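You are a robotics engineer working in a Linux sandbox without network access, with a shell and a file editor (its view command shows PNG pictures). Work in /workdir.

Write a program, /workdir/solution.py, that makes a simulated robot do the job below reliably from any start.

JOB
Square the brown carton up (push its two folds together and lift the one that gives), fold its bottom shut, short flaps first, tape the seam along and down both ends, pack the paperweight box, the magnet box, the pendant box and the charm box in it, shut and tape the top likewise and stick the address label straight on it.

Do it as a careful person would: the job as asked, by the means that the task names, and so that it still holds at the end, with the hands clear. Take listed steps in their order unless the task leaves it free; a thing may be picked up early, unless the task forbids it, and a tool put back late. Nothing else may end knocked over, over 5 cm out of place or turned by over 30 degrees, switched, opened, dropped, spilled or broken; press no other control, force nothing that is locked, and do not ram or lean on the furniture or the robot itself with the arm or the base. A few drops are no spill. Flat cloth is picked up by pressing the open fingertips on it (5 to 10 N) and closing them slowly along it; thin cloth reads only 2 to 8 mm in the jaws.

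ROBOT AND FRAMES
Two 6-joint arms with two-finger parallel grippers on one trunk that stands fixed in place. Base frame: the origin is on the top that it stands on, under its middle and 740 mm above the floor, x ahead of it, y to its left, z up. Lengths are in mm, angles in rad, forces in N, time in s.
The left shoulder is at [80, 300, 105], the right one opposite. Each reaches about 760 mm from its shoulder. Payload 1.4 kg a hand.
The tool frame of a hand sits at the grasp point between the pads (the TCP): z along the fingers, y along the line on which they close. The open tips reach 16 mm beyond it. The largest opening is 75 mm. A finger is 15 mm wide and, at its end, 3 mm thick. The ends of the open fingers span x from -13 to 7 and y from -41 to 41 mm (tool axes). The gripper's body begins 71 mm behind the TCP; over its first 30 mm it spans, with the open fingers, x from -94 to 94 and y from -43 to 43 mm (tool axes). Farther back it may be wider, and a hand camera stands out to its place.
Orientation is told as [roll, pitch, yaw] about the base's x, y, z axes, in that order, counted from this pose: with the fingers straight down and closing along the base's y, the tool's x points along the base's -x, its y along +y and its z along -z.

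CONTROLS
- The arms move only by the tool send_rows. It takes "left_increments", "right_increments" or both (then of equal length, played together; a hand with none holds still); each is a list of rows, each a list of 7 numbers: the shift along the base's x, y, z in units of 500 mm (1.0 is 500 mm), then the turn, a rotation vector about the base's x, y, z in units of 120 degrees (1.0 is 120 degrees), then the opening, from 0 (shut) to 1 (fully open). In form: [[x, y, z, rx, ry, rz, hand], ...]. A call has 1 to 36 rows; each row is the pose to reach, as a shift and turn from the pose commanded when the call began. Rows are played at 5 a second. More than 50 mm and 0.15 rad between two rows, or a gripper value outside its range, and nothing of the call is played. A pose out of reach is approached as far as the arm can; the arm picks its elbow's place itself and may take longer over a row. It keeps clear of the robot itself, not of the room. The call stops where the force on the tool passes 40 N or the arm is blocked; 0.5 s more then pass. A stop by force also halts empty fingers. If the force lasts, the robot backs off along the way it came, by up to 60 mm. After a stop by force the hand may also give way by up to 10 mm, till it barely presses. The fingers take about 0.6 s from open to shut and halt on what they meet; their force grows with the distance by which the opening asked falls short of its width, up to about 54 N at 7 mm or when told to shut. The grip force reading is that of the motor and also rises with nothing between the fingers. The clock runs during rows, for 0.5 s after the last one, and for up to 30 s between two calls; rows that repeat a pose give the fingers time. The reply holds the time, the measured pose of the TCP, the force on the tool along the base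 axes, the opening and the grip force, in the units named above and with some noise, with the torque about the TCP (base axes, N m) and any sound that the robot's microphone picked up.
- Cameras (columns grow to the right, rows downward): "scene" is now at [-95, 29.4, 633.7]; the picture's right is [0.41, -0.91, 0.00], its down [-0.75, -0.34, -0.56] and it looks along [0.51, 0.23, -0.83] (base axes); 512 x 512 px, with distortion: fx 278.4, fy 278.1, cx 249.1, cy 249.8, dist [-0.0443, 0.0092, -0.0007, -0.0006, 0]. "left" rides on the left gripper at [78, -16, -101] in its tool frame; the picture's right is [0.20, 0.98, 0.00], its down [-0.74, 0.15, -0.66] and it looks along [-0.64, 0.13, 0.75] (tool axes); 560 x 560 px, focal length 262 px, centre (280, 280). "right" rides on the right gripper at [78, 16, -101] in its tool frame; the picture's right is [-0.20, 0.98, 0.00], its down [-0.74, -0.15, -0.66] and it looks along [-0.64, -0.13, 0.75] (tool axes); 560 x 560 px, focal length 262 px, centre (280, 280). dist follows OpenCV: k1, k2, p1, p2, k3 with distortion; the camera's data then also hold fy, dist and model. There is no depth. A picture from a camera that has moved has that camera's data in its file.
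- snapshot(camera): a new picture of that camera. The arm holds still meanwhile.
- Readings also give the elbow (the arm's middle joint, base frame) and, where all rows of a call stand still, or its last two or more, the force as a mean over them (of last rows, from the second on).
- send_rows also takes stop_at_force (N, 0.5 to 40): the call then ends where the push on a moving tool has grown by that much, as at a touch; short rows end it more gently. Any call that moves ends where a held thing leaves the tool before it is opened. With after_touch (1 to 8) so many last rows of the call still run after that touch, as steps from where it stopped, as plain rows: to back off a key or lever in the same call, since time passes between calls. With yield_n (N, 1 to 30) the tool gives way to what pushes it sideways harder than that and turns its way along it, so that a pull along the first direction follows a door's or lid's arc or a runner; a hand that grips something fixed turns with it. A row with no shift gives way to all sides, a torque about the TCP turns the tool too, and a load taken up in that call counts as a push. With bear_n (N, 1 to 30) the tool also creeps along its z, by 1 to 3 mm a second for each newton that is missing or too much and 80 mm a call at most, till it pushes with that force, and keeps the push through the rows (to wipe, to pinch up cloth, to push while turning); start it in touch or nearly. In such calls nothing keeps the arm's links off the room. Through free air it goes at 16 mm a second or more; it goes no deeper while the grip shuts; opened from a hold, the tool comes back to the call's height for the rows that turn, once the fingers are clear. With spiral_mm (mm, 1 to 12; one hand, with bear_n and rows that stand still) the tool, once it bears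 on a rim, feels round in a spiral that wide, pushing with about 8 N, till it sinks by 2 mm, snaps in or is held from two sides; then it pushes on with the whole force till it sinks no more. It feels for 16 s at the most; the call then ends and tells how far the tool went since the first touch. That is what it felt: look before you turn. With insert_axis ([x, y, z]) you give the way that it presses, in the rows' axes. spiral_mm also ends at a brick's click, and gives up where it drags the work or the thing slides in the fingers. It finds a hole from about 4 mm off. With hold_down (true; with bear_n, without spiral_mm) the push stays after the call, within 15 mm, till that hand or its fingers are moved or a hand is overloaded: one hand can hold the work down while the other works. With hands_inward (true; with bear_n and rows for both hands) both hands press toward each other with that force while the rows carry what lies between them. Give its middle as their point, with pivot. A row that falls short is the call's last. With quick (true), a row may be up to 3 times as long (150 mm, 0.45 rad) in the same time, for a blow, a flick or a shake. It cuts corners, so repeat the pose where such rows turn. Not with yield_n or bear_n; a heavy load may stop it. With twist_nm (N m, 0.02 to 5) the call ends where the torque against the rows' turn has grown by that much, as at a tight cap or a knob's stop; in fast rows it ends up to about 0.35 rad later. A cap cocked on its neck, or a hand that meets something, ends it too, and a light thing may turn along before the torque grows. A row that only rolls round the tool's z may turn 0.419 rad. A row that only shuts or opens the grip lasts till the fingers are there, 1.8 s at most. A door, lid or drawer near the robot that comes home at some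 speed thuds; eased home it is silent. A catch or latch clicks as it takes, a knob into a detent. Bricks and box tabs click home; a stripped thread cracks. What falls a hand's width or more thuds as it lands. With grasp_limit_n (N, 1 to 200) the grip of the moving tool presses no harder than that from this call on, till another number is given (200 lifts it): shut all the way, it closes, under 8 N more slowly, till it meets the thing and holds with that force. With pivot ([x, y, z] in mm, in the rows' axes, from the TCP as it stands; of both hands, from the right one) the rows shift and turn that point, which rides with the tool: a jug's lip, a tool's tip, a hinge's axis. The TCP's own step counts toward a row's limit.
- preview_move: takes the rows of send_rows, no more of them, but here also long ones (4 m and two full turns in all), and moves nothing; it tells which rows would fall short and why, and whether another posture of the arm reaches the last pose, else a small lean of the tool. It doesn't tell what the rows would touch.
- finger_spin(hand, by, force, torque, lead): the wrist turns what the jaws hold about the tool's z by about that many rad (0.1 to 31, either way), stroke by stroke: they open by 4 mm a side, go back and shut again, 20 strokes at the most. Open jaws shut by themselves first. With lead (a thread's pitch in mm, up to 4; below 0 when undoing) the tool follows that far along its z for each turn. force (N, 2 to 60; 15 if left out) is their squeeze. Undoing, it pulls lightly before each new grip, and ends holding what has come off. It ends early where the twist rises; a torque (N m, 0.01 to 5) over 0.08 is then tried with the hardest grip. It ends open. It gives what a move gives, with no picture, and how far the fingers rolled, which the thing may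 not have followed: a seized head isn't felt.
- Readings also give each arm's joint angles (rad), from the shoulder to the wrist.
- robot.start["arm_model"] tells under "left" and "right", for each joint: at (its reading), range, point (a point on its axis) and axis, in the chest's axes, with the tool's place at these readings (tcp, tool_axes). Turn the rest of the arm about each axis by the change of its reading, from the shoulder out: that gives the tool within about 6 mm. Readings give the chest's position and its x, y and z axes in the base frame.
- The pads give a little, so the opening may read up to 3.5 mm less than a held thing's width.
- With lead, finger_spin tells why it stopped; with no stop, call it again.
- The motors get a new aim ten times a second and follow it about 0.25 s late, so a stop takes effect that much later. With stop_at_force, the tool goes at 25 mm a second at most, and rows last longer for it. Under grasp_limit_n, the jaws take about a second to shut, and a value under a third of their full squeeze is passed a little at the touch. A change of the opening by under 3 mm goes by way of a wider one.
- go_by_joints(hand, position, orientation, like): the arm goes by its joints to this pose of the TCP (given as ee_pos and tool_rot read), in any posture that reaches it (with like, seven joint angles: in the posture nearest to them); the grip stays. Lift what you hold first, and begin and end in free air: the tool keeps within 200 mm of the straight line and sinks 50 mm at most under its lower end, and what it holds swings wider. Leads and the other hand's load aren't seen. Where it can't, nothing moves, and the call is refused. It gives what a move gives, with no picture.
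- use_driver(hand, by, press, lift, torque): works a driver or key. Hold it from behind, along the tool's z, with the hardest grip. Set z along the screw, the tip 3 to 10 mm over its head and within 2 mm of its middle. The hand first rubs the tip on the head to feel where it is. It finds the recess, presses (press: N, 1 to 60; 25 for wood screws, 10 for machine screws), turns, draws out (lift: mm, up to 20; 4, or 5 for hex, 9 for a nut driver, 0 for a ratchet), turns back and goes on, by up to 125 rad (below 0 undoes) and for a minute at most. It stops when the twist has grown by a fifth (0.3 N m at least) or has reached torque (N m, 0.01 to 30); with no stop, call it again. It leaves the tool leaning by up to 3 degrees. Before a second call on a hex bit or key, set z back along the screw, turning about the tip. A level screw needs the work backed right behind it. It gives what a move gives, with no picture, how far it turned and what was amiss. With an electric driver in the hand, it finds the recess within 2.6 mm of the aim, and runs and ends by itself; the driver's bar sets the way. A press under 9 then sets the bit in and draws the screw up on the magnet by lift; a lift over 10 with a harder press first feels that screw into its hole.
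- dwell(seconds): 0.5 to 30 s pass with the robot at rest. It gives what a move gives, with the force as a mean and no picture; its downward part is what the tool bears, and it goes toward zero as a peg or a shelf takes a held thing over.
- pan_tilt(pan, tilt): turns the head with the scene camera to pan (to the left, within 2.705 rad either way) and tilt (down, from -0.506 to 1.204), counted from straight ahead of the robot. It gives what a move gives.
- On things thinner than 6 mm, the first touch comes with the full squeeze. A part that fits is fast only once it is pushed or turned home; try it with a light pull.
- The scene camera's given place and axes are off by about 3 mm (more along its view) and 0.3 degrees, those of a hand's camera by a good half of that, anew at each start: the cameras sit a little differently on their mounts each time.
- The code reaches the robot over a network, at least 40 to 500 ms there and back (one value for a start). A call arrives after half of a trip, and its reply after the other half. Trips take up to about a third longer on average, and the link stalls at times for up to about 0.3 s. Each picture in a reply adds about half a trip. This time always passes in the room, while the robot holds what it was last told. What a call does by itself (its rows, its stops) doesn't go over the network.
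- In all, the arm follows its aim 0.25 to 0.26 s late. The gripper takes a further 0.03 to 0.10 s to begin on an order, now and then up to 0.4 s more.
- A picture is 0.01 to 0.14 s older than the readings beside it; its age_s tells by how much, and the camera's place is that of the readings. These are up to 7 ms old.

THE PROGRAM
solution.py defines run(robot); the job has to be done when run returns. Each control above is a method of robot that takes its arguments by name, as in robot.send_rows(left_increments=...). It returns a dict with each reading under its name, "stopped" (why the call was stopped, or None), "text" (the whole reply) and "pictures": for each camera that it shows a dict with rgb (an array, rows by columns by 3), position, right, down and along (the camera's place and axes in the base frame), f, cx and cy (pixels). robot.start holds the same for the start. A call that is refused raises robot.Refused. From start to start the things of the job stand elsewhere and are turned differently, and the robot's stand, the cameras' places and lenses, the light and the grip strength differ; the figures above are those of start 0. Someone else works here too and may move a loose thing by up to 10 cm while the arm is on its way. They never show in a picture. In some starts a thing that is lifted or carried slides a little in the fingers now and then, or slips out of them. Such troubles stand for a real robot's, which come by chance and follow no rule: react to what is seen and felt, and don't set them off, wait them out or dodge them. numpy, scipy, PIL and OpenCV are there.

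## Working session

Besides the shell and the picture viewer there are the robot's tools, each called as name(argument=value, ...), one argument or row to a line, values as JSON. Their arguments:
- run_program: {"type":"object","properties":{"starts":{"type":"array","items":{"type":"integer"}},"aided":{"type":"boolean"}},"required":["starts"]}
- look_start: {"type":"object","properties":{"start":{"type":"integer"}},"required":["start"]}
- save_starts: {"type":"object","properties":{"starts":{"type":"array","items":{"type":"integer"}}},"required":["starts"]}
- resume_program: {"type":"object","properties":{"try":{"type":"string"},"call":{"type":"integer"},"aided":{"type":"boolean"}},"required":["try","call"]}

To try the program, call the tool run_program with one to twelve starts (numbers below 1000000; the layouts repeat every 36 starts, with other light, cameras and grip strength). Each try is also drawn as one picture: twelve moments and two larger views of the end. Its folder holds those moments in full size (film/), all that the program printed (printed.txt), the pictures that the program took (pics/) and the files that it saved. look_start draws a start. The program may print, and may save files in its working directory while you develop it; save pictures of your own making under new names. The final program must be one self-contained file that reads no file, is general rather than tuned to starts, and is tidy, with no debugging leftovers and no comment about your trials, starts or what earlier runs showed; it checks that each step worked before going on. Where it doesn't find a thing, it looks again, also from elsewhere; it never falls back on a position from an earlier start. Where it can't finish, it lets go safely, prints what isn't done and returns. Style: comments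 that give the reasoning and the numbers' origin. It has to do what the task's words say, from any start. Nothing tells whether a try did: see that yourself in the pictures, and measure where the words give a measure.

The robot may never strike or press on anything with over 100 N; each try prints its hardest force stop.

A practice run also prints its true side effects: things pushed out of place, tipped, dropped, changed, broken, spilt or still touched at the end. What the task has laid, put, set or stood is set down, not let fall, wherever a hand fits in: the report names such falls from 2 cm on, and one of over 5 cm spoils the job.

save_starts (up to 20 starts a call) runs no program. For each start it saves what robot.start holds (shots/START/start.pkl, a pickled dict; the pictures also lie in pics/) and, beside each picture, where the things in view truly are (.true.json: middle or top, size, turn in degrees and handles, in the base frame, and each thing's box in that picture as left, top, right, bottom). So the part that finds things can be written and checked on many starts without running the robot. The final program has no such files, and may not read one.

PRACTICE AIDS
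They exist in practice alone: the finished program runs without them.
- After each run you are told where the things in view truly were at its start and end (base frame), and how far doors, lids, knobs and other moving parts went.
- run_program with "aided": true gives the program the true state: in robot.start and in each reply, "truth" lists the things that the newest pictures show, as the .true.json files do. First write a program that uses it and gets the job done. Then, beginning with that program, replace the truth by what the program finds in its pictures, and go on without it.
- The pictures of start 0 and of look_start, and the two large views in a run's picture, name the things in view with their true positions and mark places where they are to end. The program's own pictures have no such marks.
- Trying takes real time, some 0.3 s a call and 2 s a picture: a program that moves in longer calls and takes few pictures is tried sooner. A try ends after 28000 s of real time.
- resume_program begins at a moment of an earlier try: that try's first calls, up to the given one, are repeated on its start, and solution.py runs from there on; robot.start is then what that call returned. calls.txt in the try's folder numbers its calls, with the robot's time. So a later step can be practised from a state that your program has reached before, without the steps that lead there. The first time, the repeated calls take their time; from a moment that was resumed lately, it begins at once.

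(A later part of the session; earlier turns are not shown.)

```bash
cd /workdir && cat src/d_bench.py && cat src/c_things.py
```

```text
# ---------------------------------------------------------------- the bench

FEET = [plain_block(NOMINAL_BASE[h], 0, 92, 200, 20) for h in HANDS] + [plain_block((0, 0), 0, 104, 104, 20)]


class Bench:
    """The robot, and where the things on the table were last seen."""

    def __init__(self, robot):
        self.arms = Arms(robot)
        self.eyes = Eyes(self.arms)
        self.pose, self.home = {}, {}       # home: where a thing that was moved out of its place belongs
        self.form = 'flat'                  # of the carton
        self.maybe = []                     # other forms and poses that a step under way may leave it in
        self.packed = []
        self.label_side = None              # from which side the label was pinched
        self.tries = 0                      # how often the present step has failed
        self.carrying = None                # the hand, the thing, the pose that it had, and the aim of the grip

    def kind(self, name):
        return KINDS[self.form if name == 'carton' else name]

    def note(self, name, pose):
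        if name in GOODS:       # they start on the board, but may be moved or fall off it
            off = 'board' in self.pose and self.arms.blocks['board'].gaps(vec([*pose[:2], 0, 0]))[0] > 0
            pose = np.r_[pose[:3], 0 if off else 8]
        self.pose[name] = np.array(pose, float)
        self.arms.blocks[name] = Block(self.kind(name).bulk(pose), pose[2])

    def forget(self, name):
        self.pose.pop(name, None)
        self.arms.blocks.pop(name, None)

    def release(self):
        """Notes that nothing is carried any more."""
        hand, self.carrying = self.carrying[0], None
        self.arms.load[hand], self.arms.held[hand] = None, NO_BALLS

    def room(self, block, but):
        """The gap between a block and the nearest foot or other thing."""
        others = FEET + [b for name, b in self.arms.blocks.items() if name != but]
        return min(b.gaps(block.floor()).min() for b in others)

    def look(self, camera, toward):
        if camera == 'scene':
            self.eyes.turn_head(.75 * np.sign(toward[1]) * (abs(toward[1]) > 330))
        return self.eyes.look(camera)

    def look_at_load(self, hand, *cameras):
        """Pictures in which what a hand holds doesn't count as a part of the robot."""
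        balls, self.arms.held[hand] = self.arms.held[hand], NO_BALLS
        pictures = [self.look(camera, self.arms.point(hand)) for camera in cameras]
        self.arms.held[hand] = balls
        return pictures

    def match(self, name, pictures, guess, trust=0):
        """Fits a thing to pictures. Things that stand on it, or could be taken for it, are left out."""
        kind = self.kind(name)
        unclear = {'card': ('board', 'gun', *GOODS), 'wood': ('carton', *GOODS), 'red': ('magnet box',),
                   'magnet box': ('gun',)}.get(kind.colour, ())
        others = [part for n in unclear if n in self.pose for part in self.kind(n).bulk(self.pose[n])]
        if name == 'label':
            pictures = lit_as_at(guess, pictures)
        if name == 'board':     # in warm light the floor has the same colour
            front, right, left = self.arms.table
            others += [slab(p, 0, 400, 400, 0, 0) for p in ((front + 195, guess[1]), (guess[0], right - 195), (guess[0], left + 195))]
        return fit(pictures, kind.colour, kind.shape, guess, kind.steps, others, kind.cells, trust)

    def hunt(self, name, pictures, least):
        """Whether these pictures show a thing anywhere on the table; its pose is noted."""
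        kind, (front, right, left) = self.kind(name), self.arms.table
        known = self.pose.get(name, vec(0, 0, 0, 8)[:len(kind.steps)])
        origin = np.r_[0, 0, 0, known[3:]]
        parts = kind.shape(origin)
        layers = [(kind.colour, parts, [])] + [('dark', feeder_shape(origin), parts)] * (name == 'label')
        top = np.vstack(parts)[:, 2].max()
        for guess in search(pictures, top if top < 100 else top / 2, layers, (0, front, right, left)):
            turns = range(4 if top > 100 else 1)        # a tall thing's outline on a level says little about its heading
            pose, overlap = max((self.match(name, pictures, np.r_[guess + k * np.pi / 4 * UP, known[3:]]) for k in turns),
                                key=lambda match: match[1])
            if name == 'label':         # the feeder must be under it
                _, feeder = fit(lit_as_at(pose, pictures), 'dark', feeder_shape, pose, (0, 0, 0), label_shape(pose), (5,), 1)
                overlap = min(overlap, feeder + .1)
            if overlap > least and pose[0] < front and right < pose[1] < left:
                pose[2] = known[2] + wrap(pose[2] - known[2], kind.symmetry)
                self.note(name, pose)
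                return True
        return False

    def find(self, name, pictures=()):
        """Searches for a thing: in these pictures, then with the free hands elsewhere and through their cameras."""
        chance = np.random.default_rng(2)
        for attempt in range(4):
            if pictures and self.hunt(name, pictures, self.kind(name).least - .04 * attempt):
                return
            check(attempt < 3, f'the {name} is not to be seen')
            pictures = []
            for h in HANDS:
                if self.carrying and self.carrying[0] == h:
                    continue
                target = at(self.pose[name]) if name in self.pose and attempt < 2 else vec(250, SIDE[h] * 250 * attempt, 0)
                try:
                    for _, aim in self.eyes.viewpoints(h, target, attempt, chance) if attempt else ():
                        self.arms.travel(**{h: aim})
                        pictures.append(self.eyes.look(h))
                    self.arms.travel(**{h: (PARK, AHEAD, PARK)[attempt][h]})
                except Trouble:
                    pass
            pictures += self.eyes.look_round()

    def update(self, name, pictures, trust=0):
        pose, overlap = self.match(name, pictures, self.pose[name], trust)
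        if overlap > self.kind(name).least:
            self.note(name, pose)
        else:
            self.find(name, pictures)

    def see(self, name, *cameras):
        """The pose of a thing, from a new look with the head and these hands."""
        self.update(name, [self.look(c, self.pose[name]) for c in ('scene', *cameras)])
        return self.pose[name]

    def guesses(self):
        """The forms and poses that the carton may have after a step has failed. Flaps rest open, half open or shut."""
        for form, pose in [(self.form, self.pose['carton']), *self.maybe]:
            if form == 'flat':
                yield form, pose
            elif form == 'tube':
                for slope in (10, 35, 60, 90):
                    yield form, np.r_[pose[:3], slope * DEG]
            else:
                for flaps in ((0, 0, 0), (0, 0, 85), (47, 47, 87), (90, 90, 90)):
                    yield form, np.r_[pose[:3], vec(*flaps) * DEG, pose[6]]

    def review(self):
        """Finds out anew how all things lie."""
        pictures, fits = self.eyes.look_round(), []
        for self.form, guess in list(self.guesses()):
            pose, overlap = self.match('carton', pictures, guess)
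            fits.append((overlap, self.form, pose))
        _, self.form, pose = max(fits, key=lambda option: option[0])
        self.note('carton', pose)
        for name in list(self.pose):
            self.update(name, pictures, trust=1)

    def confirm(self, names, *cameras, within=15, follow=False):
        """A last look before things are touched, with the hands staying where they are: someone may have moved them.
        With follow, a lesser shift is noted."""
        pictures = [self.look(c, self.pose[names[0]]) for c in ('scene', *cameras)]
        for name in names:
            pose, overlap = self.match(name, pictures, self.pose[name], trust=1)
            moved = norm((pose - self.pose[name])[:3] / self.kind(name).steps[:3])
            check(moved < within and overlap > self.kind(name).least - .2, f'the {name} has moved')
            if follow:
                self.note(name, np.r_[pose[:3], self.pose[name][3:]])

    def box(self):
        """The middle of the standing carton's top, its heading, and unit vectors along and across its seam."""
        x, y, a = self.pose['carton'][:3]
        return vec(x, y, BODY if self.form == 'upright' else ON_FLAPS), a, heading(a), heading(a + np.pi / 2)

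    def expect_flaps(self, *degrees):
        self.note('carton', np.r_[self.pose['carton'][:3], vec(*degrees) * DEG, self.pose['carton'][6]])

    def work_x(self, best, form):
        """The distance that suits the arms best, unless the table ends too soon. The carton's bottom may overhang,
        but on its open flaps it needs both long ones, 72 mm out, on the table."""
        return min(best, self.arms.table[0] - (55 if form == 'upright' else 80))

    def work_y(self):
        """The carton is worked on a little right of the middle, which suits the left hand's taping, but 140 mm
        (its half diagonal and a margin) from the things on either side."""
        spans = [(b.floor()[:, 1].min(), b.floor()[:, 1].max()) for n, b in self.arms.blocks.items() if n != 'carton']
        right = max([-400] + [high for low, high in spans if low + high < 0])
        left = min([400] + [low for low, high in spans if low + high > 0])
        return float(np.clip(-30, right + 140, left - 140))


def get_bearings(bench):
    """Finds the things, then uses them as landmarks to learn where the cameras and the fingertips truly are."""
    arms, eyes = bench.arms, bench.eyes
    arms.blocks['unknown'] = plain_block((300, 0), 0, 440, 1700, 80)
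    pictures = eyes.look_round()
    arms.move(**{h: arms.aim[h].but(50 * UP) for h in HANDS})
    arms.travel(**PARK)
    pictures += eyes.look_round()
    front, right, _ = arms.table = table_edges(pictures)
    for name, gap, height in (('counter', 28, 160), ('oven', 150, 425)):        # off the table's front right corner
        arms.blocks[name] = plain_block((front + gap + 312, right - gap - 300), 0, 600, 600, height)
    for name in ('gun', 'label', *GOODS, 'board', 'carton'):
        bench.find(name, pictures)
    if slot_side(pictures, bench.pose['carton']) < 0:
        bench.note('carton', bench.pose['carton'] + vec(0, 0, np.pi))
    for h in HANDS:
        pictures += eyes.tour(h, [at(bench.pose['board'], z=40), at(bench.pose['gun'], 37, 8, 45)])
        arms.travel(**{h: PARK[h]})
    eyes.adjust(pictures)
    del arms.blocks['unknown']
    for name in ('gun', 'label', *GOODS, 'board', 'carton'):
        pose, overlap = bench.match(name, pictures[:6], bench.pose[name])
        bench.note(name, pose)


# ---------------------------------------------------------------- the things

# Sizes are measured on the things. A pose is x, y and a heading, followed by whatever else of the thing can change.
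LONG, SHORT, FLAP = 203., 143., 70.         # the carton from hinge to hinge, and a flap
BODY, CARD = 104., 4.                       # its height when shut, and the thickness of the card
FLAT, OPEN = 339., 241.                     # from fold to fold when flat; its height with the flaps of both ends open


def at(pose, x=0., y=0., z=0.):
    """A point given in the axes of a pose."""
    return vec(pose[0], pose[1], z) + x * heading(pose[2]) + y * heading(pose[2] + np.pi / 2)


def flat_shape(pose):
    """The flat carton, heading from the fold that stays down to the one that gives; its bottom flaps lie to the right."""
    return [slab(pose, pose[2], FLAT, OPEN, 0, 11)]


def tube_shape(pose):
    """The opened carton on its front wall, heading as when flat; then the angle to which the short walls have risen."""
    x, z = (SHORT + CARD) * np.cos(pose[3]), (SHORT + CARD) * np.sin(pose[3])
    return [np.array([at(pose, s * (LONG + CARD) / 2 + t * x, y, t * z)
                      for s in (-1, 1) for t in (0, 1) for y in (-OPEN / 2, OPEN / 2)])]


def box_shape(pose, top):
    """The upright carton, heading along its seam; then how far the upper flaps are folded (the long ones on the left
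    and the right, and the short ones), and how far it is out of square."""
    parts = [slab((0, 0), 0, 201, 141, 0, top)]         # as they look: the corners are rounded, the flaps cut back
    for s, long_angle in zip((1, -1), pose[3:5]):
        parts.append(np.array([(x, s * (70.5 - r * np.sin(long_angle)), top - 2 + r * np.cos(long_angle))
                               for x in (-96, 96) for r in (0, 73)]))
        parts.append(np.array([(s * (100.5 - r * np.sin(pose[5])), y, top - 5 + r * np.cos(pose[5]))
                               for y in (-67, 67) for r in (0, 75)]))
    return [at(pose) + part @ np.array([heading(pose[2]), heading(pose[2] + np.pi / 2 + pose[6]), UP]) for part in parts]


def good_shape(pose):
    """One of the goods; then the height of what it stands on."""
    return [slab(pose, pose[2], 54, 54, pose[3], pose[3] + 40)]


def board_shape(pose):
    return [slab(pose, pose[2], 200, 200, 0, 8)]


# The tape gun lies on its side and heads toward its roller. Its red parts are the handle and the hub of the roll.
GUN_RED = [slab((-88, -18), 0, 130, 20, 17, 41), vec(37, 8.5, 54) + 37.5 * CIRCLE]
GUN_ROLL = np.vstack([vec(37, 8.5, z) + 54 * CIRCLE for z in (4, 54)])
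GUN_GRIP, GUN_ROLLER, ROLLER_RADIUS = vec(-40, -18, 29), vec(141, -50, 29), 12.5


def gun_shape(pose, parts=GUN_RED):
    return [at(pose) + part @ turn(pose[2] * UP).T for part in parts]


def gun_bulk(pose):
    return gun_shape(pose, GUN_RED + [GUN_ROLL, slab((125, -35), 0, 58, 56, 2, 56)])


LABEL_LENGTH, LABEL_WIDTH, FEEDER_TOP = 114., 76., 75.


def label_shape(pose, z=FEEDER_TOP):
    """The label, heading toward the end that stands out over the feeder."""
    return [slab(pose, pose[2], LABEL_LENGTH, LABEL_WIDTH, z, z + .3)]


def feeder_shape(pose):
    return [slab(at(pose, -26), pose[2], 118, 120, 0, FEEDER_TOP)]


def label_bulk(pose):
    return label_shape(pose) + feeder_shape(pose)


class Kind:
    """How a thing is recognised: the colour and shape that are compared, the change of each of the pose's numbers
    that moves its outline by 1 mm, the turn after which it looks the same, and all that it fills."""

    def __init__(self, colour, shape, steps, symmetry, bulk=None, least=.7, cells=(12, 5, 2)):
        self.colour, self.shape, self.steps, self.symmetry = colour, shape, (1, 1, *steps), symmetry
        self.bulk, self.least, self.cells = bulk or (lambda pose: [np.vstack(shape(pose))]), least, cells


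ON_FLAPS = BODY + FLAP
KINDS = {'flat': Kind('card', flat_shape, (.006,), np.pi, least=.8),
         'tube': Kind('card', tube_shape, (.006, .008), np.pi, least=.85),
         'upturned': Kind('card', lambda pose: box_shape(pose, ON_FLAPS), (.008, .02, .02, .02, .012), np.pi, least=.85),
         'upright': Kind('card', lambda pose: box_shape(pose, BODY), (.008, .02, .02, .02, .012), np.pi, least=.85),
         'gun': Kind('red', gun_shape, (.008,), 2 * np.pi, gun_bulk, least=.55),
         'label': Kind('white', label_shape, (.02,), 2 * np.pi, label_bulk, least=.7, cells=(8, 4, 2)),
         'board': Kind('wood', board_shape, (.008,), np.pi / 2, least=.55),
         **{name: Kind(name, good_shape, (.03, 0), np.pi / 2, least=.5, cells=(8, 4, 2)) for name in GOODS}}


def table_edges(pictures):
    """The table's front, right and left edge: where, going outward, grey gives way to the floor's beige."""
    points = grid(0, 800, -1000, 1000, 0, 5)
    votes = np.clip(sum(p.sample((p.mask('table') - 2 * p.mask('floor')) * (1 - p.robot()), points) for p in pictures), -2, 1)
    front = 5 * np.cumsum(votes[:, 130:270].sum(1)).argmax()
    across = votes[:front // 5].sum(0)
    return front, -5 * np.cumsum(across[200::-1]).argmax(), 5 * np.cumsum(across[200:]).argmax()


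def slot_side(pictures, pose):
    """1 if the flat carton heads as its pose says, -1 if the other way. The slots between the flaps of its upper
    layer are dark lines that lie 30 mm from the middle, toward the fold that stays down."""
    depth = np.zeros(2)
    for p in pictures:
        light, known = p.log[..., 1], (1 - p.robot())
        for k, side in enumerate((-30, 30)):
            for y in (-85, 85):
                points = np.array([[at(pose, side + dx, y + dy, 10) for dx in range(-16, 17)] for dy in range(-24, 25, 3)])
                if p.sample(known, points).min() > .99:
                    profile = p.sample(light, points).mean(0)
                    depth[k] = max(depth[k], min(profile[:6].mean(), profile[-6:].mean()) - profile.min())
    return 1 if depth[0] >= depth[1] else -1
```

```bash
cd /workdir && cat src/e_carton.py
```

```text
# ---------------------------------------------------------------- sliding flat things

def drag(bench, names, fingertips, way, z, force):
    """Slides a flat thing of height z through a list of poses. fingertips(pose) gives the aims that press on it."""
    arms = bench.arms

    def stage(pose, height=z, push=0):
        return {h: a.but(height * UP, push=-push * UP) for h, a in fingertips(pose).items()}

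    arms.travel(**stage(way[0], z + 75))
    arms.settle(LEVEL, **stage(way[0], z + 55))
    bench.confirm(names, *fingertips(way[0]))
    bench.home.setdefault(names[0], way[0])
    arms.follow(stage(way[0]), stage(way[0], push=force / 2), speed=80)
    check(all(arms.point(h)[2] < z + 12 for h in fingertips(way[0])), 'a finger has landed on something else')
    arms.follow(*(stage(pose, push=force) for pose in way), speed=90)
    goal = stage(way[-1], push=force)
    for _ in range(2):          # the drag bends the arms back by 10 to 20 mm
        arms.move(**{h: arms.aim[h].but((a.p - arms.point(h)) * LEVEL) for h, a in goal.items()}, speed=80)
    arms.move(**{h: a.but(p=arms.point(h), push=0 * X) for h, a in goal.items()})
    arms.move(**stage(way[-1], z + 75))


def slide_board(bench, goal):
    """With goods on it, the board is pressed by the shut fingers in the gap between them, and may turn as it likes.
    Empty, it is pressed by the open fingers, which also turn it."""
    arms = bench.arms
    for attempt in range(4):
        goods = [name for name in GOODS if name in bench.pose]
        for name in goods:
            bench.see(name)
        start = bench.see('board').copy()
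        end = np.r_[goal[:2], start[2] if goods else goal[2]]
        if norm(start[:2] - end[:2]) < 18 and abs(start[2] - end[2]) < 10 * DEG:
            return
        check(attempt < 3, 'the board does not slide')

        def fingertips(pose, x, y, k):
            return {'right': Aim(at(pose, x, y), down(pose[2] + k * np.pi / 2), 0 if goods else 75)}

        def cost(spot):
            aim = fingertips(start, *spot)['right']
            finger = np.array([(*aim.but(30 * UP).p - back * aim.R[:, 0], 0) for back in (0, 20)])     # it flares backward
            gap = min([30] + [arms.blocks[name].gaps(finger).min() for name in goods])
            return 10 * (30 - gap) ** 2 + norm(spot[:2]) ** 2 / 2 + arms.crowding(
                *({'right': fingertips(p, *spot)['right'].but(8 * UP)} for p in (start, end)), touching=('board', *GOODS))

        spot = min(((x, y, k) for x in range(-12, 13, 6) for y in range(-12, 13, 6) for k in range(4)), key=cost)
        drag(bench, ['board', *goods], lambda pose: fingertips(pose, *spot), [start, end], 8, 14)       # at 4 N only the fingers slide
        bench.note('board', end)
        for name in goods:
            bench.note(name, bench.pose[name][:3] + (end - start) * LEVEL)


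def fold_tips(pose, lean=42):
    """Fingertips on the table 14 mm outside the flat carton's folds, leaning in. The left jaws, one above the
    other, are 7 mm open to catch the fold that gives."""
    a = pose[2]
    return {'left': Aim(at(pose, FLAT / 2 + 14, 0, 3), down(a + 285 * DEG, 45 * DEG, a + 195 * DEG), 7),
            'right': Aim(at(pose, -FLAT / 2 - 14, 0, 2), down(a - 115 * DEG, lean * DEG, a - 25 * DEG), 0)}


def lay_flat_carton(bench):
    """Slides the flat carton in front of the robot, with the fold that gives on the left."""
    arms = bench.arms

    def tightness(pose, *size):
        return 10 * max(20 - bench.room(plain_block(pose, pose[2], *size, 11), 'carton'), 0) ** 2

    goal = min((vec(x, y, np.pi / 2) for x in (285, 305) for y in range(-260, 141, 20)),
               key=lambda p: tightness(p, FLAT, OPEN) + arms.crowding(fold_tips(p), touching=('carton',)) + abs(p[1] + 40) + p[0])
    for attempt in range(9):
        start = bench.see('carton').copy()
        to_turn = wrap(goal[2] - start[2])
        if norm(start[:2] - goal[:2]) < 20 and abs(to_turn) < 6 * DEG:
            return
        check(attempt < 8, 'the flat carton does not slide into place')
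        end = np.r_[goal[:2], start[2] + np.clip(to_turn, -45 * DEG, 45 * DEG)]
        if abs(to_turn) > 25 * DEG:         # it is turned where its corners have room to swing
            end[:2] = min(((x, y) for x in (285, 305, 325) for y in range(-260, 141, 20)), key=lambda p: norm(p - goal[:2]) + sum(
                tightness(vec(*p, a), FLAT, OPEN) for a in np.linspace(start[2], start[2] + to_turn, 7)))
        far = norm(end[:2] - start[:2]) > 120       # then it first comes away from its neighbours
        way = [start, np.r_[(start[:2] + end[:2]) / 2, start[2] + (end[2] - start[2]) * (0 if far else .5)], end]

        def fingertip(hand, pose, x, y, yaw):
            p = at(pose, x, y)
            return Aim(p, down(bearing(hand, p) + yaw, .25, bearing(hand, p)), 0)

        def stages(**spots):
            return [{h: fingertip(h, pose, *spot).but(11 * UP) for h, spot in spots.items()} for pose in way]

        spots = [(x, y, yaw) for x in (-130, -65, 0, 65, 130) for y in (-90, 0, 90) for yaw in (-1.2, 0, 1.2)]
        own = {h: {spot: arms.crowding(*stages(**{h: spot}), touching=('carton',), alone=True) for spot in spots} for h in HANDS}
        pairs = sorted(((l, r) for l in spots for r in spots if norm(vec(*l[:2]) - r[:2]) > 180),
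                       key=lambda p: own['left'][p[0]] + own['right'][p[1]] + norm(np.add(*p)[:2]) + 20 * abs(np.array(p)[:, 2]).sum())
        pair = min(pairs[:60], key=lambda p: arms.crowding(*stages(left=p[0], right=p[1]), touching=('carton',)) // 30)
        drag(bench, ['carton'], lambda pose: {h: fingertip(h, pose, *spot) for h, spot in zip(HANDS, pair)}, way, 10, 8)
        bench.note('carton', end)


# ---------------------------------------------------------------- squaring the carton up

def folds_together(left, right, angle, force):
    """The two aims, pushing toward each other. While the carton is flattish, the right finger also bears on the table,
    or it would ride up over its fold."""
    push = force * unit(left.p - right.p)
    return {'left': left.but(push=-push), 'right': right.but(push=push - np.interp(angle, (0, 50), (7, 2.2)) * UP)}


def open_carton(bench):
    """Pushes the folds together and lifts the left one, till the short walls stand upright."""
    arms, pose = bench.arms, bench.pose['carton']
    tips, u = fold_tips(pose, 12), heading(pose[2])
    arms.travel(**{h: a.but(60 * UP) for h, a in tips.items()})
    extra = arms.settle(LEVEL, **{h: a.but(20 * UP) for h, a in tips.items()})
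    bench.confirm(['carton'], within=10)
    arms.move(**{h: a.but(extra[h], push=-2 * UP) for h, a in tips.items()}, speed=80)
    left, right = (tips[h].but(p=arms.point(h)) for h in HANDS)
    check(max(left.p[2], right.p[2]) < 9, 'a finger has landed on the carton')
    right.p[2] = min(right.p[2], 0)

    # The right finger slides the carton till its other fold is between the left jaws. It stands steeply for that,
    # or it would dig into the table, and only then leans out of the rising wall's way.
    arms.move(left=left.but(push=-2 * UP), right=[right.but(push=-1.5 * UP), right.but(36 * u, push=u - 1.5 * UP)], speed=50)
    tips = fold_tips(pose)
    arms.move(right=tips['right'].but(p=arms.point('right'), push=2 * u - 5 * UP), rest=1)
    left, right = (tips[h].but(p=arms.point(h)) for h in HANDS)
    shut = norm(left.p - right.p)
    check(abs(shut - FLAT - 8) < 14, 'the folds are not between the fingers')
    drift = max(bench.work_y() - 40 - (right.p + LONG / 2 * u)[1], 0) * Y        # into the left hand's easy reach
    middle = right.p + (LONG / 2 + 12) * u          # of the wall that stays down

    def stage(angle, force, lift):
        shift = drift * np.clip((angle - 30) / 60, 0, 1)
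        fold = left.but(140 * ((np.cos(angle * DEG) - 1) * u + np.sin(angle * DEG) * UP) + lift * UP)
        return folds_together(fold.but(shift), right.but(shift), angle, force)

    def closed_by():
        return shut - norm(arms.point('left') - arms.point('right'))

    arms.follow(stage(0, 10, 0))
    for force in (12, 16, 20, 24):      # the creases give at about 15 N
        arms.follow(stage(0, force, 25), speed=100)
        if closed_by() > 8:
            break
    arms.follow(stage(30, 14, 4), speed=100)
    check(closed_by() > 12, 'the fold does not give')
    bench.form = 'tube'         # it won't lie flat again
    bench.note('carton', np.r_[(middle + drift)[:2], pose[2], np.pi / 2])
    arms.follow(stage(50, 10, 4), stage(70, 8, 4), stage(90, 6, 4), speed=90)
    check(abs(shut - closed_by() - np.hypot(LONG, SHORT)) < 27, 'the fold has slipped away')


def corner_aim(pose, angle, push=0 * X, deep=7):
    """The left jaws astride the open carton's upper left corner, with its short walls at an angle in degrees."""
    toward = pose[2] + 195 * DEG
    R = down(toward + np.pi / 2, np.interp(angle, (100, 137), (40, 25)) * DEG, toward)
    return Aim(at(pose, LONG / 2 - 3 + 142 * np.cos(angle * DEG), 0, 2 + 142 * np.sin(angle * DEG)) + deep * R[:, 2], R, 30, push)


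def raise_walls(bench):
    """Brings the walls of a half-open carton upright, with the right finger behind the fold that stays down."""
    arms, pose = bench.arms, bench.pose['carton']
    u, start = heading(pose[2]), np.clip(pose[3] / DEG, 7, 90)
    stop = fold_tips(np.r_[at(pose, (FLAT - LONG) / 2)[:2], pose[2]])['right']
    arms.travel(left=corner_aim(pose, start, deep=-50), right=stop.but(50 * UP - 10 * u))
    extra = arms.settle(left=corner_aim(pose, start, deep=-25))['left']
    arms.move(left=corner_aim(pose, start).but(extra), right=[stop.but(-5 * u), stop.but(8 * u, push=u - 3 * UP)], speed=60)
    check(arms.point('right')[2] < 9, 'a finger has landed on something else')
    arms.follow(*(folds_together(corner_aim(pose, angle), stop.but(12 * u), angle, np.interp(angle, (30, 90), (14, 5)))
                  for angle in np.linspace(start, 90, 6)), speed=70)


def set_creases(bench):
    """Card springs back, so the walls are bent on to 137 degrees, from where they come to rest about square."""
    arms, pose = bench.arms, bench.pose['carton']
    u = heading(pose[2])
    arms.move(left=corner_aim(pose, 100, -5 * UP - 2 * u, 10), speed=60)
    right = arms.aim['right'].but(push=0 * X)
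    arms.move(right=[right.but(-15 * u + 10 * UP), right.but(-45 * u + 60 * UP), right.but(-130 * u + 110 * UP)])
    arms.move(left=[corner_aim(pose, angle, -4 * UP - 1.5 * u) for angle in (112, 124, 137)], speed=60, rest=1)
    arms.move(left=[corner_aim(pose, 115, deep=0), corner_aim(pose, 95, deep=-20), corner_aim(pose, 95, deep=-80)], speed=70)
    bench.note('carton', pose - vec(*25 * u[:2], 0, 0))


def square_up(bench):
    if bench.form == 'flat':
        lay_flat_carton(bench)
        open_carton(bench)
    else:
        raise_walls(bench)
    set_creases(bench)
    check(abs(bench.see('carton')[3] - np.pi / 2) < 22 * DEG, 'the carton has not stayed open')


# ---------------------------------------------------------------- turning the carton over

def plan_tumble(arms, start, ends, half, angles, rolls, bias):
    """The most convenient of the ends, and for each hand a list of aims with the directions in which they press.
    One hand turns the carton with two open fingertips; the other's shut tip is a pivot. A place is the point
    between the hands, the heading across their line, and how far the carton has been turned about it."""

    def aim_at(hand, place, roll, slant):
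        point, (a, turned) = vec(*place[:3]), place[3:]
        e, n, s = heading(a), heading(a + np.pi / 2), SIDE[hand]
        inward = -s * unit(2 * half * n + bias * turn(turned * DEG * n) @ UP)
        if roll is None:
            return Aim(point - half * inward, down(a, slant[0] * DEG, a - s * slant[1] * DEG), 0), inward
        R = turn((roll + turned) * DEG * n) @ frame(-s * n * np.cos(slant * DEG) + e * np.sin(slant * DEG), e)
        return Aim(point - (half + 7.5 * abs(np.sin(slant * DEG))) * inward, R, 50), inward     # on the tips' edges

    @functools.lru_cache(None)
    def cost(hand, spot, roll, slant, out):
        aim, inward = aim_at(hand, (*spot, 0), roll, slant)
        return arms.crowding({hand: aim.but(-out * inward)}, touching=('carton',), alone=True)

    def plan(hand, roll, places):
        """A turning hand may slant anew at each place, about its two tips; the pivot keeps one lean."""
        slants = list(itertools.product((55, 45), (75, 55))) if roll is None else (9, -4, 22, -17, 35, -30)
        costs = np.array([[3 * i + cost(hand, place[:4], roll and roll + place[4], slant, 25 * (place in (places[0], places[-1])))
                           for i, slant in enumerate(slants)] for place in places])
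        best = [costs.sum(0).argmin()] * len(places) if roll is None else costs.argmin(1)
        return costs[range(len(places)), best].sum(), [(hand, place, roll, slants[i]) for place, i in zip(places, best)]

    options = []
    for end, (active, passive), angle, away in itertools.product(ends, (HANDS, HANDS[::-1]), angles, (14, 20)):
        # High enough for the corners, 167 mm out, to clear the table; the turning hand points away from its foot.
        middle = 335, end[1], 183, SIDE[active] * away * DEG
        places = [(*start, 0), (*start + 25 * np.eye(4)[2], 0), *((*middle, angle * k / 6) for k in range(7)),
                  (*end + 25 * np.eye(4)[2], angle), (*end, angle)]
        pivot_cost, pivot = plan(passive, None, places)
        for roll in rolls:
            if 10 < roll + angle < 230:     # the wrist's range
                turning_cost, turning = plan(active, roll, places)
                options.append((pivot_cost + turning_cost + 3 * away, end, {active: turning, passive: pivot}))
    print('tumble', [(round(o[0]), *[(h, w[0][2], round(w[-1][1][4]), round(w[3][1][3] / DEG), int(o[1][1])) for h, w in o[2].items()][0]) for o in sorted(options, key=lambda o: o[0])[:4]])  #DEV
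    _, end, ways = min(options, key=lambda option: option[0])
    return end, {h: [aim_at(*step) for step in way] for h, way in ways.items()}


def tumble(bench, start, ends, half, angles, rolls, squeeze, bias=0.):
    """Clamps the carton by its left and right wall, half mm from its middle, turns it by one of the angles (degrees)
    about the line between the hands, and sets it down at one of the ends, which it returns. With the left hand
    higher by bias, the squeeze keeps the creases open."""
    arms, squeeze = bench.arms, squeeze + 2 * min(bench.tries, 2)
    end, ways = plan_tumble(arms, start, ends, half, angles, rolls, bias)
    last = len(ways['left']) - 1

    def stage(k, force=0., out=0., rise=0.):
        return {h: way[k][0].but(rise * UP - out * way[k][1], push=force * way[k][1] + .5 * UP * (0 < k < last))
                for h, way in ways.items()}

    def spread():
        return norm(arms.point('left') - arms.point('right')) - norm(stage(0)['left'].p - stage(0)['right'].p)

    arms.travel(**stage(0, out=28))
    arms.settle(**stage(0, out=14))
    bench.confirm(['carton'])
    arms.follow(stage(0, 2), speed=60)
    out = np.clip(spread() / 2, -6, 6)
    arms.follow(stage(0, squeeze, out))
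    squeezed = spread()
    check(abs(squeezed) < 16, 'the carton is not between the hands')
    arms.follow(*(stage(k, squeeze, out) for k in range(1, last)), speed=110)
    held = abs(spread() - squeezed) < 14
    arms.follow(stage(last, squeeze, out, -3), speed=50, rest=1)
    arms.follow(stage(last, 0, out), stage(last, 0, 32, 12), speed=80)
    check(held, 'the carton has slipped from the hands')
    return end


def stand_on_top_flaps(bench):
    """Turns the open carton so that its bottom flaps, which lie away from the robot, point up. It is held above its
    middle and toward these flaps, for the hands to clear the table before and after. The two open fingertips lie
    across their wall more than along it, which keeps the carton square."""
    if bench.form == 'upturned':        # a failed attempt may leave it standing, or let its walls sink
        return
    if abs(bench.pose['carton'][3] - np.pi / 2) > 22 * DEG:
        square_up(bench)
    x, y, a, slope = bench.pose['carton']
    over, ahead = 24, 16
    z = (SHORT + CARD) / 2 + over
    ends = [vec(bench.work_x(305, 'upturned') - over, y, OPEN / 2 + ahead, 0) for y in bench.work_y() + vec(0, -20, -45)]
    ends = ends[:1] + [end for end in ends[1:] if bench.room(plain_block(end + over * np.eye(4)[0], 0, SHORT, LONG, 0), 'carton') > 25]
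    bench.maybe = [('upturned', vec(ends[0][0] + over, ends[0][1], np.pi / 2, 0, 0, 0, 0))]
    end = tumble(bench, vec(*at((x, y, a), z / np.tan(slope), -ahead, z), a - np.pi / 2), ends, (LONG + CARD) / 2,
                 [-90], range(135, 226, 15), 9, 12)
    bench.form = 'upturned'
    bench.note('carton', (end[0] + over, end[1], np.pi / 2, 0, 0, 0, 0))
    bench.arms.travel(**PARK)
    bench.see('carton')


def turn_upright(bench):
    """Turns the carton from its top flaps onto its taped bottom. It is held just above the flaps' hinges."""
    place, z = bench.see('carton')[:3], 98
    # A failed attempt may leave it upright already. Its outline is the same then, but there is no tape on top.
    if bench.form == 'upturned' and (not bench.tries or seam_is_taped(bench)):
        ends = [vec(bench.work_x(310, 'upright'), bench.work_y() + dy, ON_FLAPS - z, 0) for dy in (0, 35)]
        end = tumble(bench, vec(*place[:2], z, place[2]), ends, (SHORT + CARD) / 2, [180, -180], range(15, 226, 15), 7)
        place = end[[0, 1, 3]]
    bench.form = 'upright'
    bench.note('carton', (*place, 0, 0, 0, 0))
    bench.arms.travel(**PARK)
    bench.see('carton')


def swing(bench, goal):
    """Pinches a standing long flap and slides the carton to a pose. The hand keeps its lean, or it would tilt it."""
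    arms = bench.arms
    for attempt in range(3):
        start = bench.pose['carton'][:3].copy()
        if norm(start[:2] - goal[:2]) < 18 and abs(start[2] - goal[2]) < 5 * DEG:
            return
        check(attempt < 2 or norm((start - goal) * vec(1, 1, 200)) < 45, 'the carton does not turn into place')
        height = bench.box()[0][2] + 42

        def way(side, flip, lean, gap=0):
            return [Aim(at(pose, 0, side * SHORT / 2, height), down(pose[2] + flip, lean), gap)
                    for pose in np.linspace(start, goal, 5)]

        options = [(h, side, flip, lean * DEG) for h in HANDS for side in (1, -1) for flip in (0, np.pi) for lean in (0, 15, 30, 45)]
        hand, *grip = min(options, key=lambda o: 50 * o[3] + arms.crowding(
            *({o[0]: aim} for aim in way(*o[1:])[::2] + [a.back(65) for a in way(*o[1:], 60)[::4]]), touching=('carton',), alone=True))
        other = HANDS[hand == 'left']
        arms.travel(**{other: PARK[other], hand: way(*grip, 60)[0].back(65)})
        arms.move(**{hand: way(*grip, 60)[0]}, speed=100)
        arms.grip(hand, 0)
        pinched = arms.gap(hand) > .8
        if pinched:
            arms.move(**{hand: way(*grip)[1:]})
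            arms.settle(LEVEL, **{hand: way(*grip)[-1]})
            bench.note('carton', np.r_[goal, bench.pose['carton'][3:]])
        arms.grip(hand, 40)
        arms.move(**{hand: arms.aim[hand].back(65)})
        bench.see('carton')


# ---------------------------------------------------------------- folding the flaps

def flap_aim(hinge, out, angle, radius, R, force, off):
    """A shut fingertip over the outer face of a flap that is folded by an angle in degrees; out is its outward side."""
    face = np.cos(angle * DEG) * out + np.sin(angle * DEG) * UP
    return Aim(hinge + radius * (np.cos(angle * DEG) * UP - np.sin(angle * DEG) * out) + off * face, R, 0, -force * face)


def short_flaps(bench, pose, angles, force=0., off=0., radius=54):
    """Both hands on the short flaps, each at its angle. They push with the very tips, since the fingers' backs are
    slippery, and with the straight flanks outward, so that the grippers pass edgewise between the long flaps."""
    return {h: flap_aim(at(pose, SIDE[h] * LONG / 2, 0, bench.box()[0][2] - 5), SIDE[h] * heading(pose[2]), angle, radius,
                        down(pose[2] + np.pi * (h == 'left'), np.interp(angle, (0, 90, 130, 172), (58, 45, 33, 3)) * DEG), force, off + 6)
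            for h, angle in zip(HANDS, np.broadcast_to(angles, 2))}


def fold_short_flaps(bench):
    """A crease springs back by about 40 %, and the long flaps jam on short ones that stand over 10 degrees open.
    So the short flaps are pushed far down into the carton. That is done one at a time, for the wrists to pass, while
    the other hand steadies the carton, pressing near its own flap's hinge. Goods under the left flap stop it at
    about 120 degrees."""
    arms = bench.arms
    if bench.tries:         # a failed attempt may have shifted it
        swing(bench, packing_pose(bench) if bench.packed else vec(bench.work_x(305, 'upturned'), bench.work_y(), np.pi / 2))
    pose = bench.pose['carton']

    def aim(hand, angle, force=0., radius=54):
        return short_flaps(bench, bench.pose['carton'], angle, force, 0, radius)[hand]

    arms.travel(**short_flaps(bench, pose, 0, off=24))
    bench.confirm(['carton'])
    arms.follow(*(short_flaps(bench, pose, *step) for step in ((0, 0), (20, 2), (45, 2.5), (70, 2.5), (90, 3))), speed=70)
    depth = {}
    for h, other in (HANDS, HANDS[::-1]):
        arms.move(**{other: [aim(other, 65, 0, 42), aim(other, 65, 2, 26), aim(other, 90, 7, 26)]}, speed=80)
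        angles = (90, 105, 120, 135) if bench.packed and h == 'left' else (90, 105, 125, 145, 160, 172)
        arms.move(**{h: [aim(h, 65, 0, 42)] * (h == 'right') + [aim(h, angle, 3) for angle in angles]}, speed=70, rest=1)
        depth[h] = bench.box()[0][2] - 5 - arms.point(h)[2] + 25 * (angles[-1] < 150)
        arms.move(**{h: [aim(h, angle) for angle in angles[-2::-1]]}, speed=90)
        bench.confirm(['carton'], within=30, follow=True)       # the push drags it along a little
    arms.follow(*(short_flaps(bench, bench.pose['carton'], *step) for step in ((65, 0, 0), (30, 0, 30))), speed=90)
    arms.move(**{h: arms.aim[h].but(50 * UP + SIDE[h] * 50 * Y) for h in HANDS})
    bench.expect_flaps(0, 0, 85)
    check(min(depth.values()) > 25, 'a short flap has not gone down')
    check(bench.see('carton')[5] > 55 * DEG, 'the short flaps stand open')


def fold_long_flaps(bench):
    """The creases need 7 N to come flat, and then rest about half open."""
    arms = bench.arms
    top, a, e, n = bench.box()

    def aim(hand, angle, force=0., off=0.):
        top, _, e, n = bench.box()
        out = SIDE[hand] * n
        along = -UP - out * np.tan(np.interp(angle, (0, 90), (56, 43)) * DEG) + .18 * (hand == 'right') * e
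        return flap_aim(top - 2 * UP + SHORT / 2 * out, out, angle, 52, frame(along, -e), force, off + 4)

    def fold(*hands):
        """Halfway first, which bends the arm by no more than 14 N if the flap jams on a short one."""
        arms.move(**{h: [aim(h, *step) for step in ((0, 0), (20, 2), (58, 3.5))] for h in hands}, speed=70)
        if max(norm(arms.point(h) - arms.aim[h].p) for h in hands) > 24:
            arms.move(**{h: aim(h, 0, off=30) for h in hands})
            raise Trouble('a long flap jams on a short one')
        arms.move(**{h: [aim(h, 72, 4.5), aim(h, 92, 7)] for h in hands}, speed=70, rest=1)

    if bench.packed:
        # The far short flap could not be overbent, so the left jaws go astride the left long flap: the inner finger
        # holds the short flap down while the right long flap closes over it, and the outer one backs the carton.
        astride = Aim(top + 62 * e + 48 * n - 9 * UP, down(a), 50, -2 * UP - 2.5 * n)
        above = astride.but(100 * UP + 22 * n, push=0 * X)
        arms.travel(left=above, right=aim('right', 0, off=25))
        arms.move(left=[above.but(-50 * UP - 6 * n), astride.but(10 * n), astride], speed=70)
        try:
            fold('right')
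        finally:
            arms.move(left=[above.but(-70 * UP - 7 * n), above])
        bench.expect_flaps(0, 47, 87)
        bench.see('carton')         # it has given way a little
        arms.travel(left=aim('left', 0, off=25))
        fold('left')
    else:
        arms.travel(**{h: aim(h, 0, off=28) for h in HANDS})
        fold(*HANDS)
    heights = [arms.point(h)[2] - top[2] for h in HANDS]
    arms.move(**{h: [aim(h, 85), aim(h, 60), aim(h, 30, off=30), aim(h, 30, off=30).back(60)] for h in HANDS}, speed=90)
    bench.expect_flaps(47, 47, 87)
    check(min(bench.see('carton')[3:5]) > 25 * DEG and max(heights) < 14, 'a long flap has not gone down')


def shut(bench):
    """Folds the long flaps over the short ones, with the seam heading 15 degrees left of straight ahead, where the
    left arm reaches both its ends with the tape gun. If they have jammed, the short ones are bent down anew."""
    if max(bench.pose['carton'][3:5]) < 25 * DEG:       # the long flaps still stand
        if bench.tries:
            fold_short_flaps(bench)
        swing(bench, vec(bench.work_x(295, bench.form), bench.work_y(), 15 * DEG))
    fold_long_flaps(bench)
```

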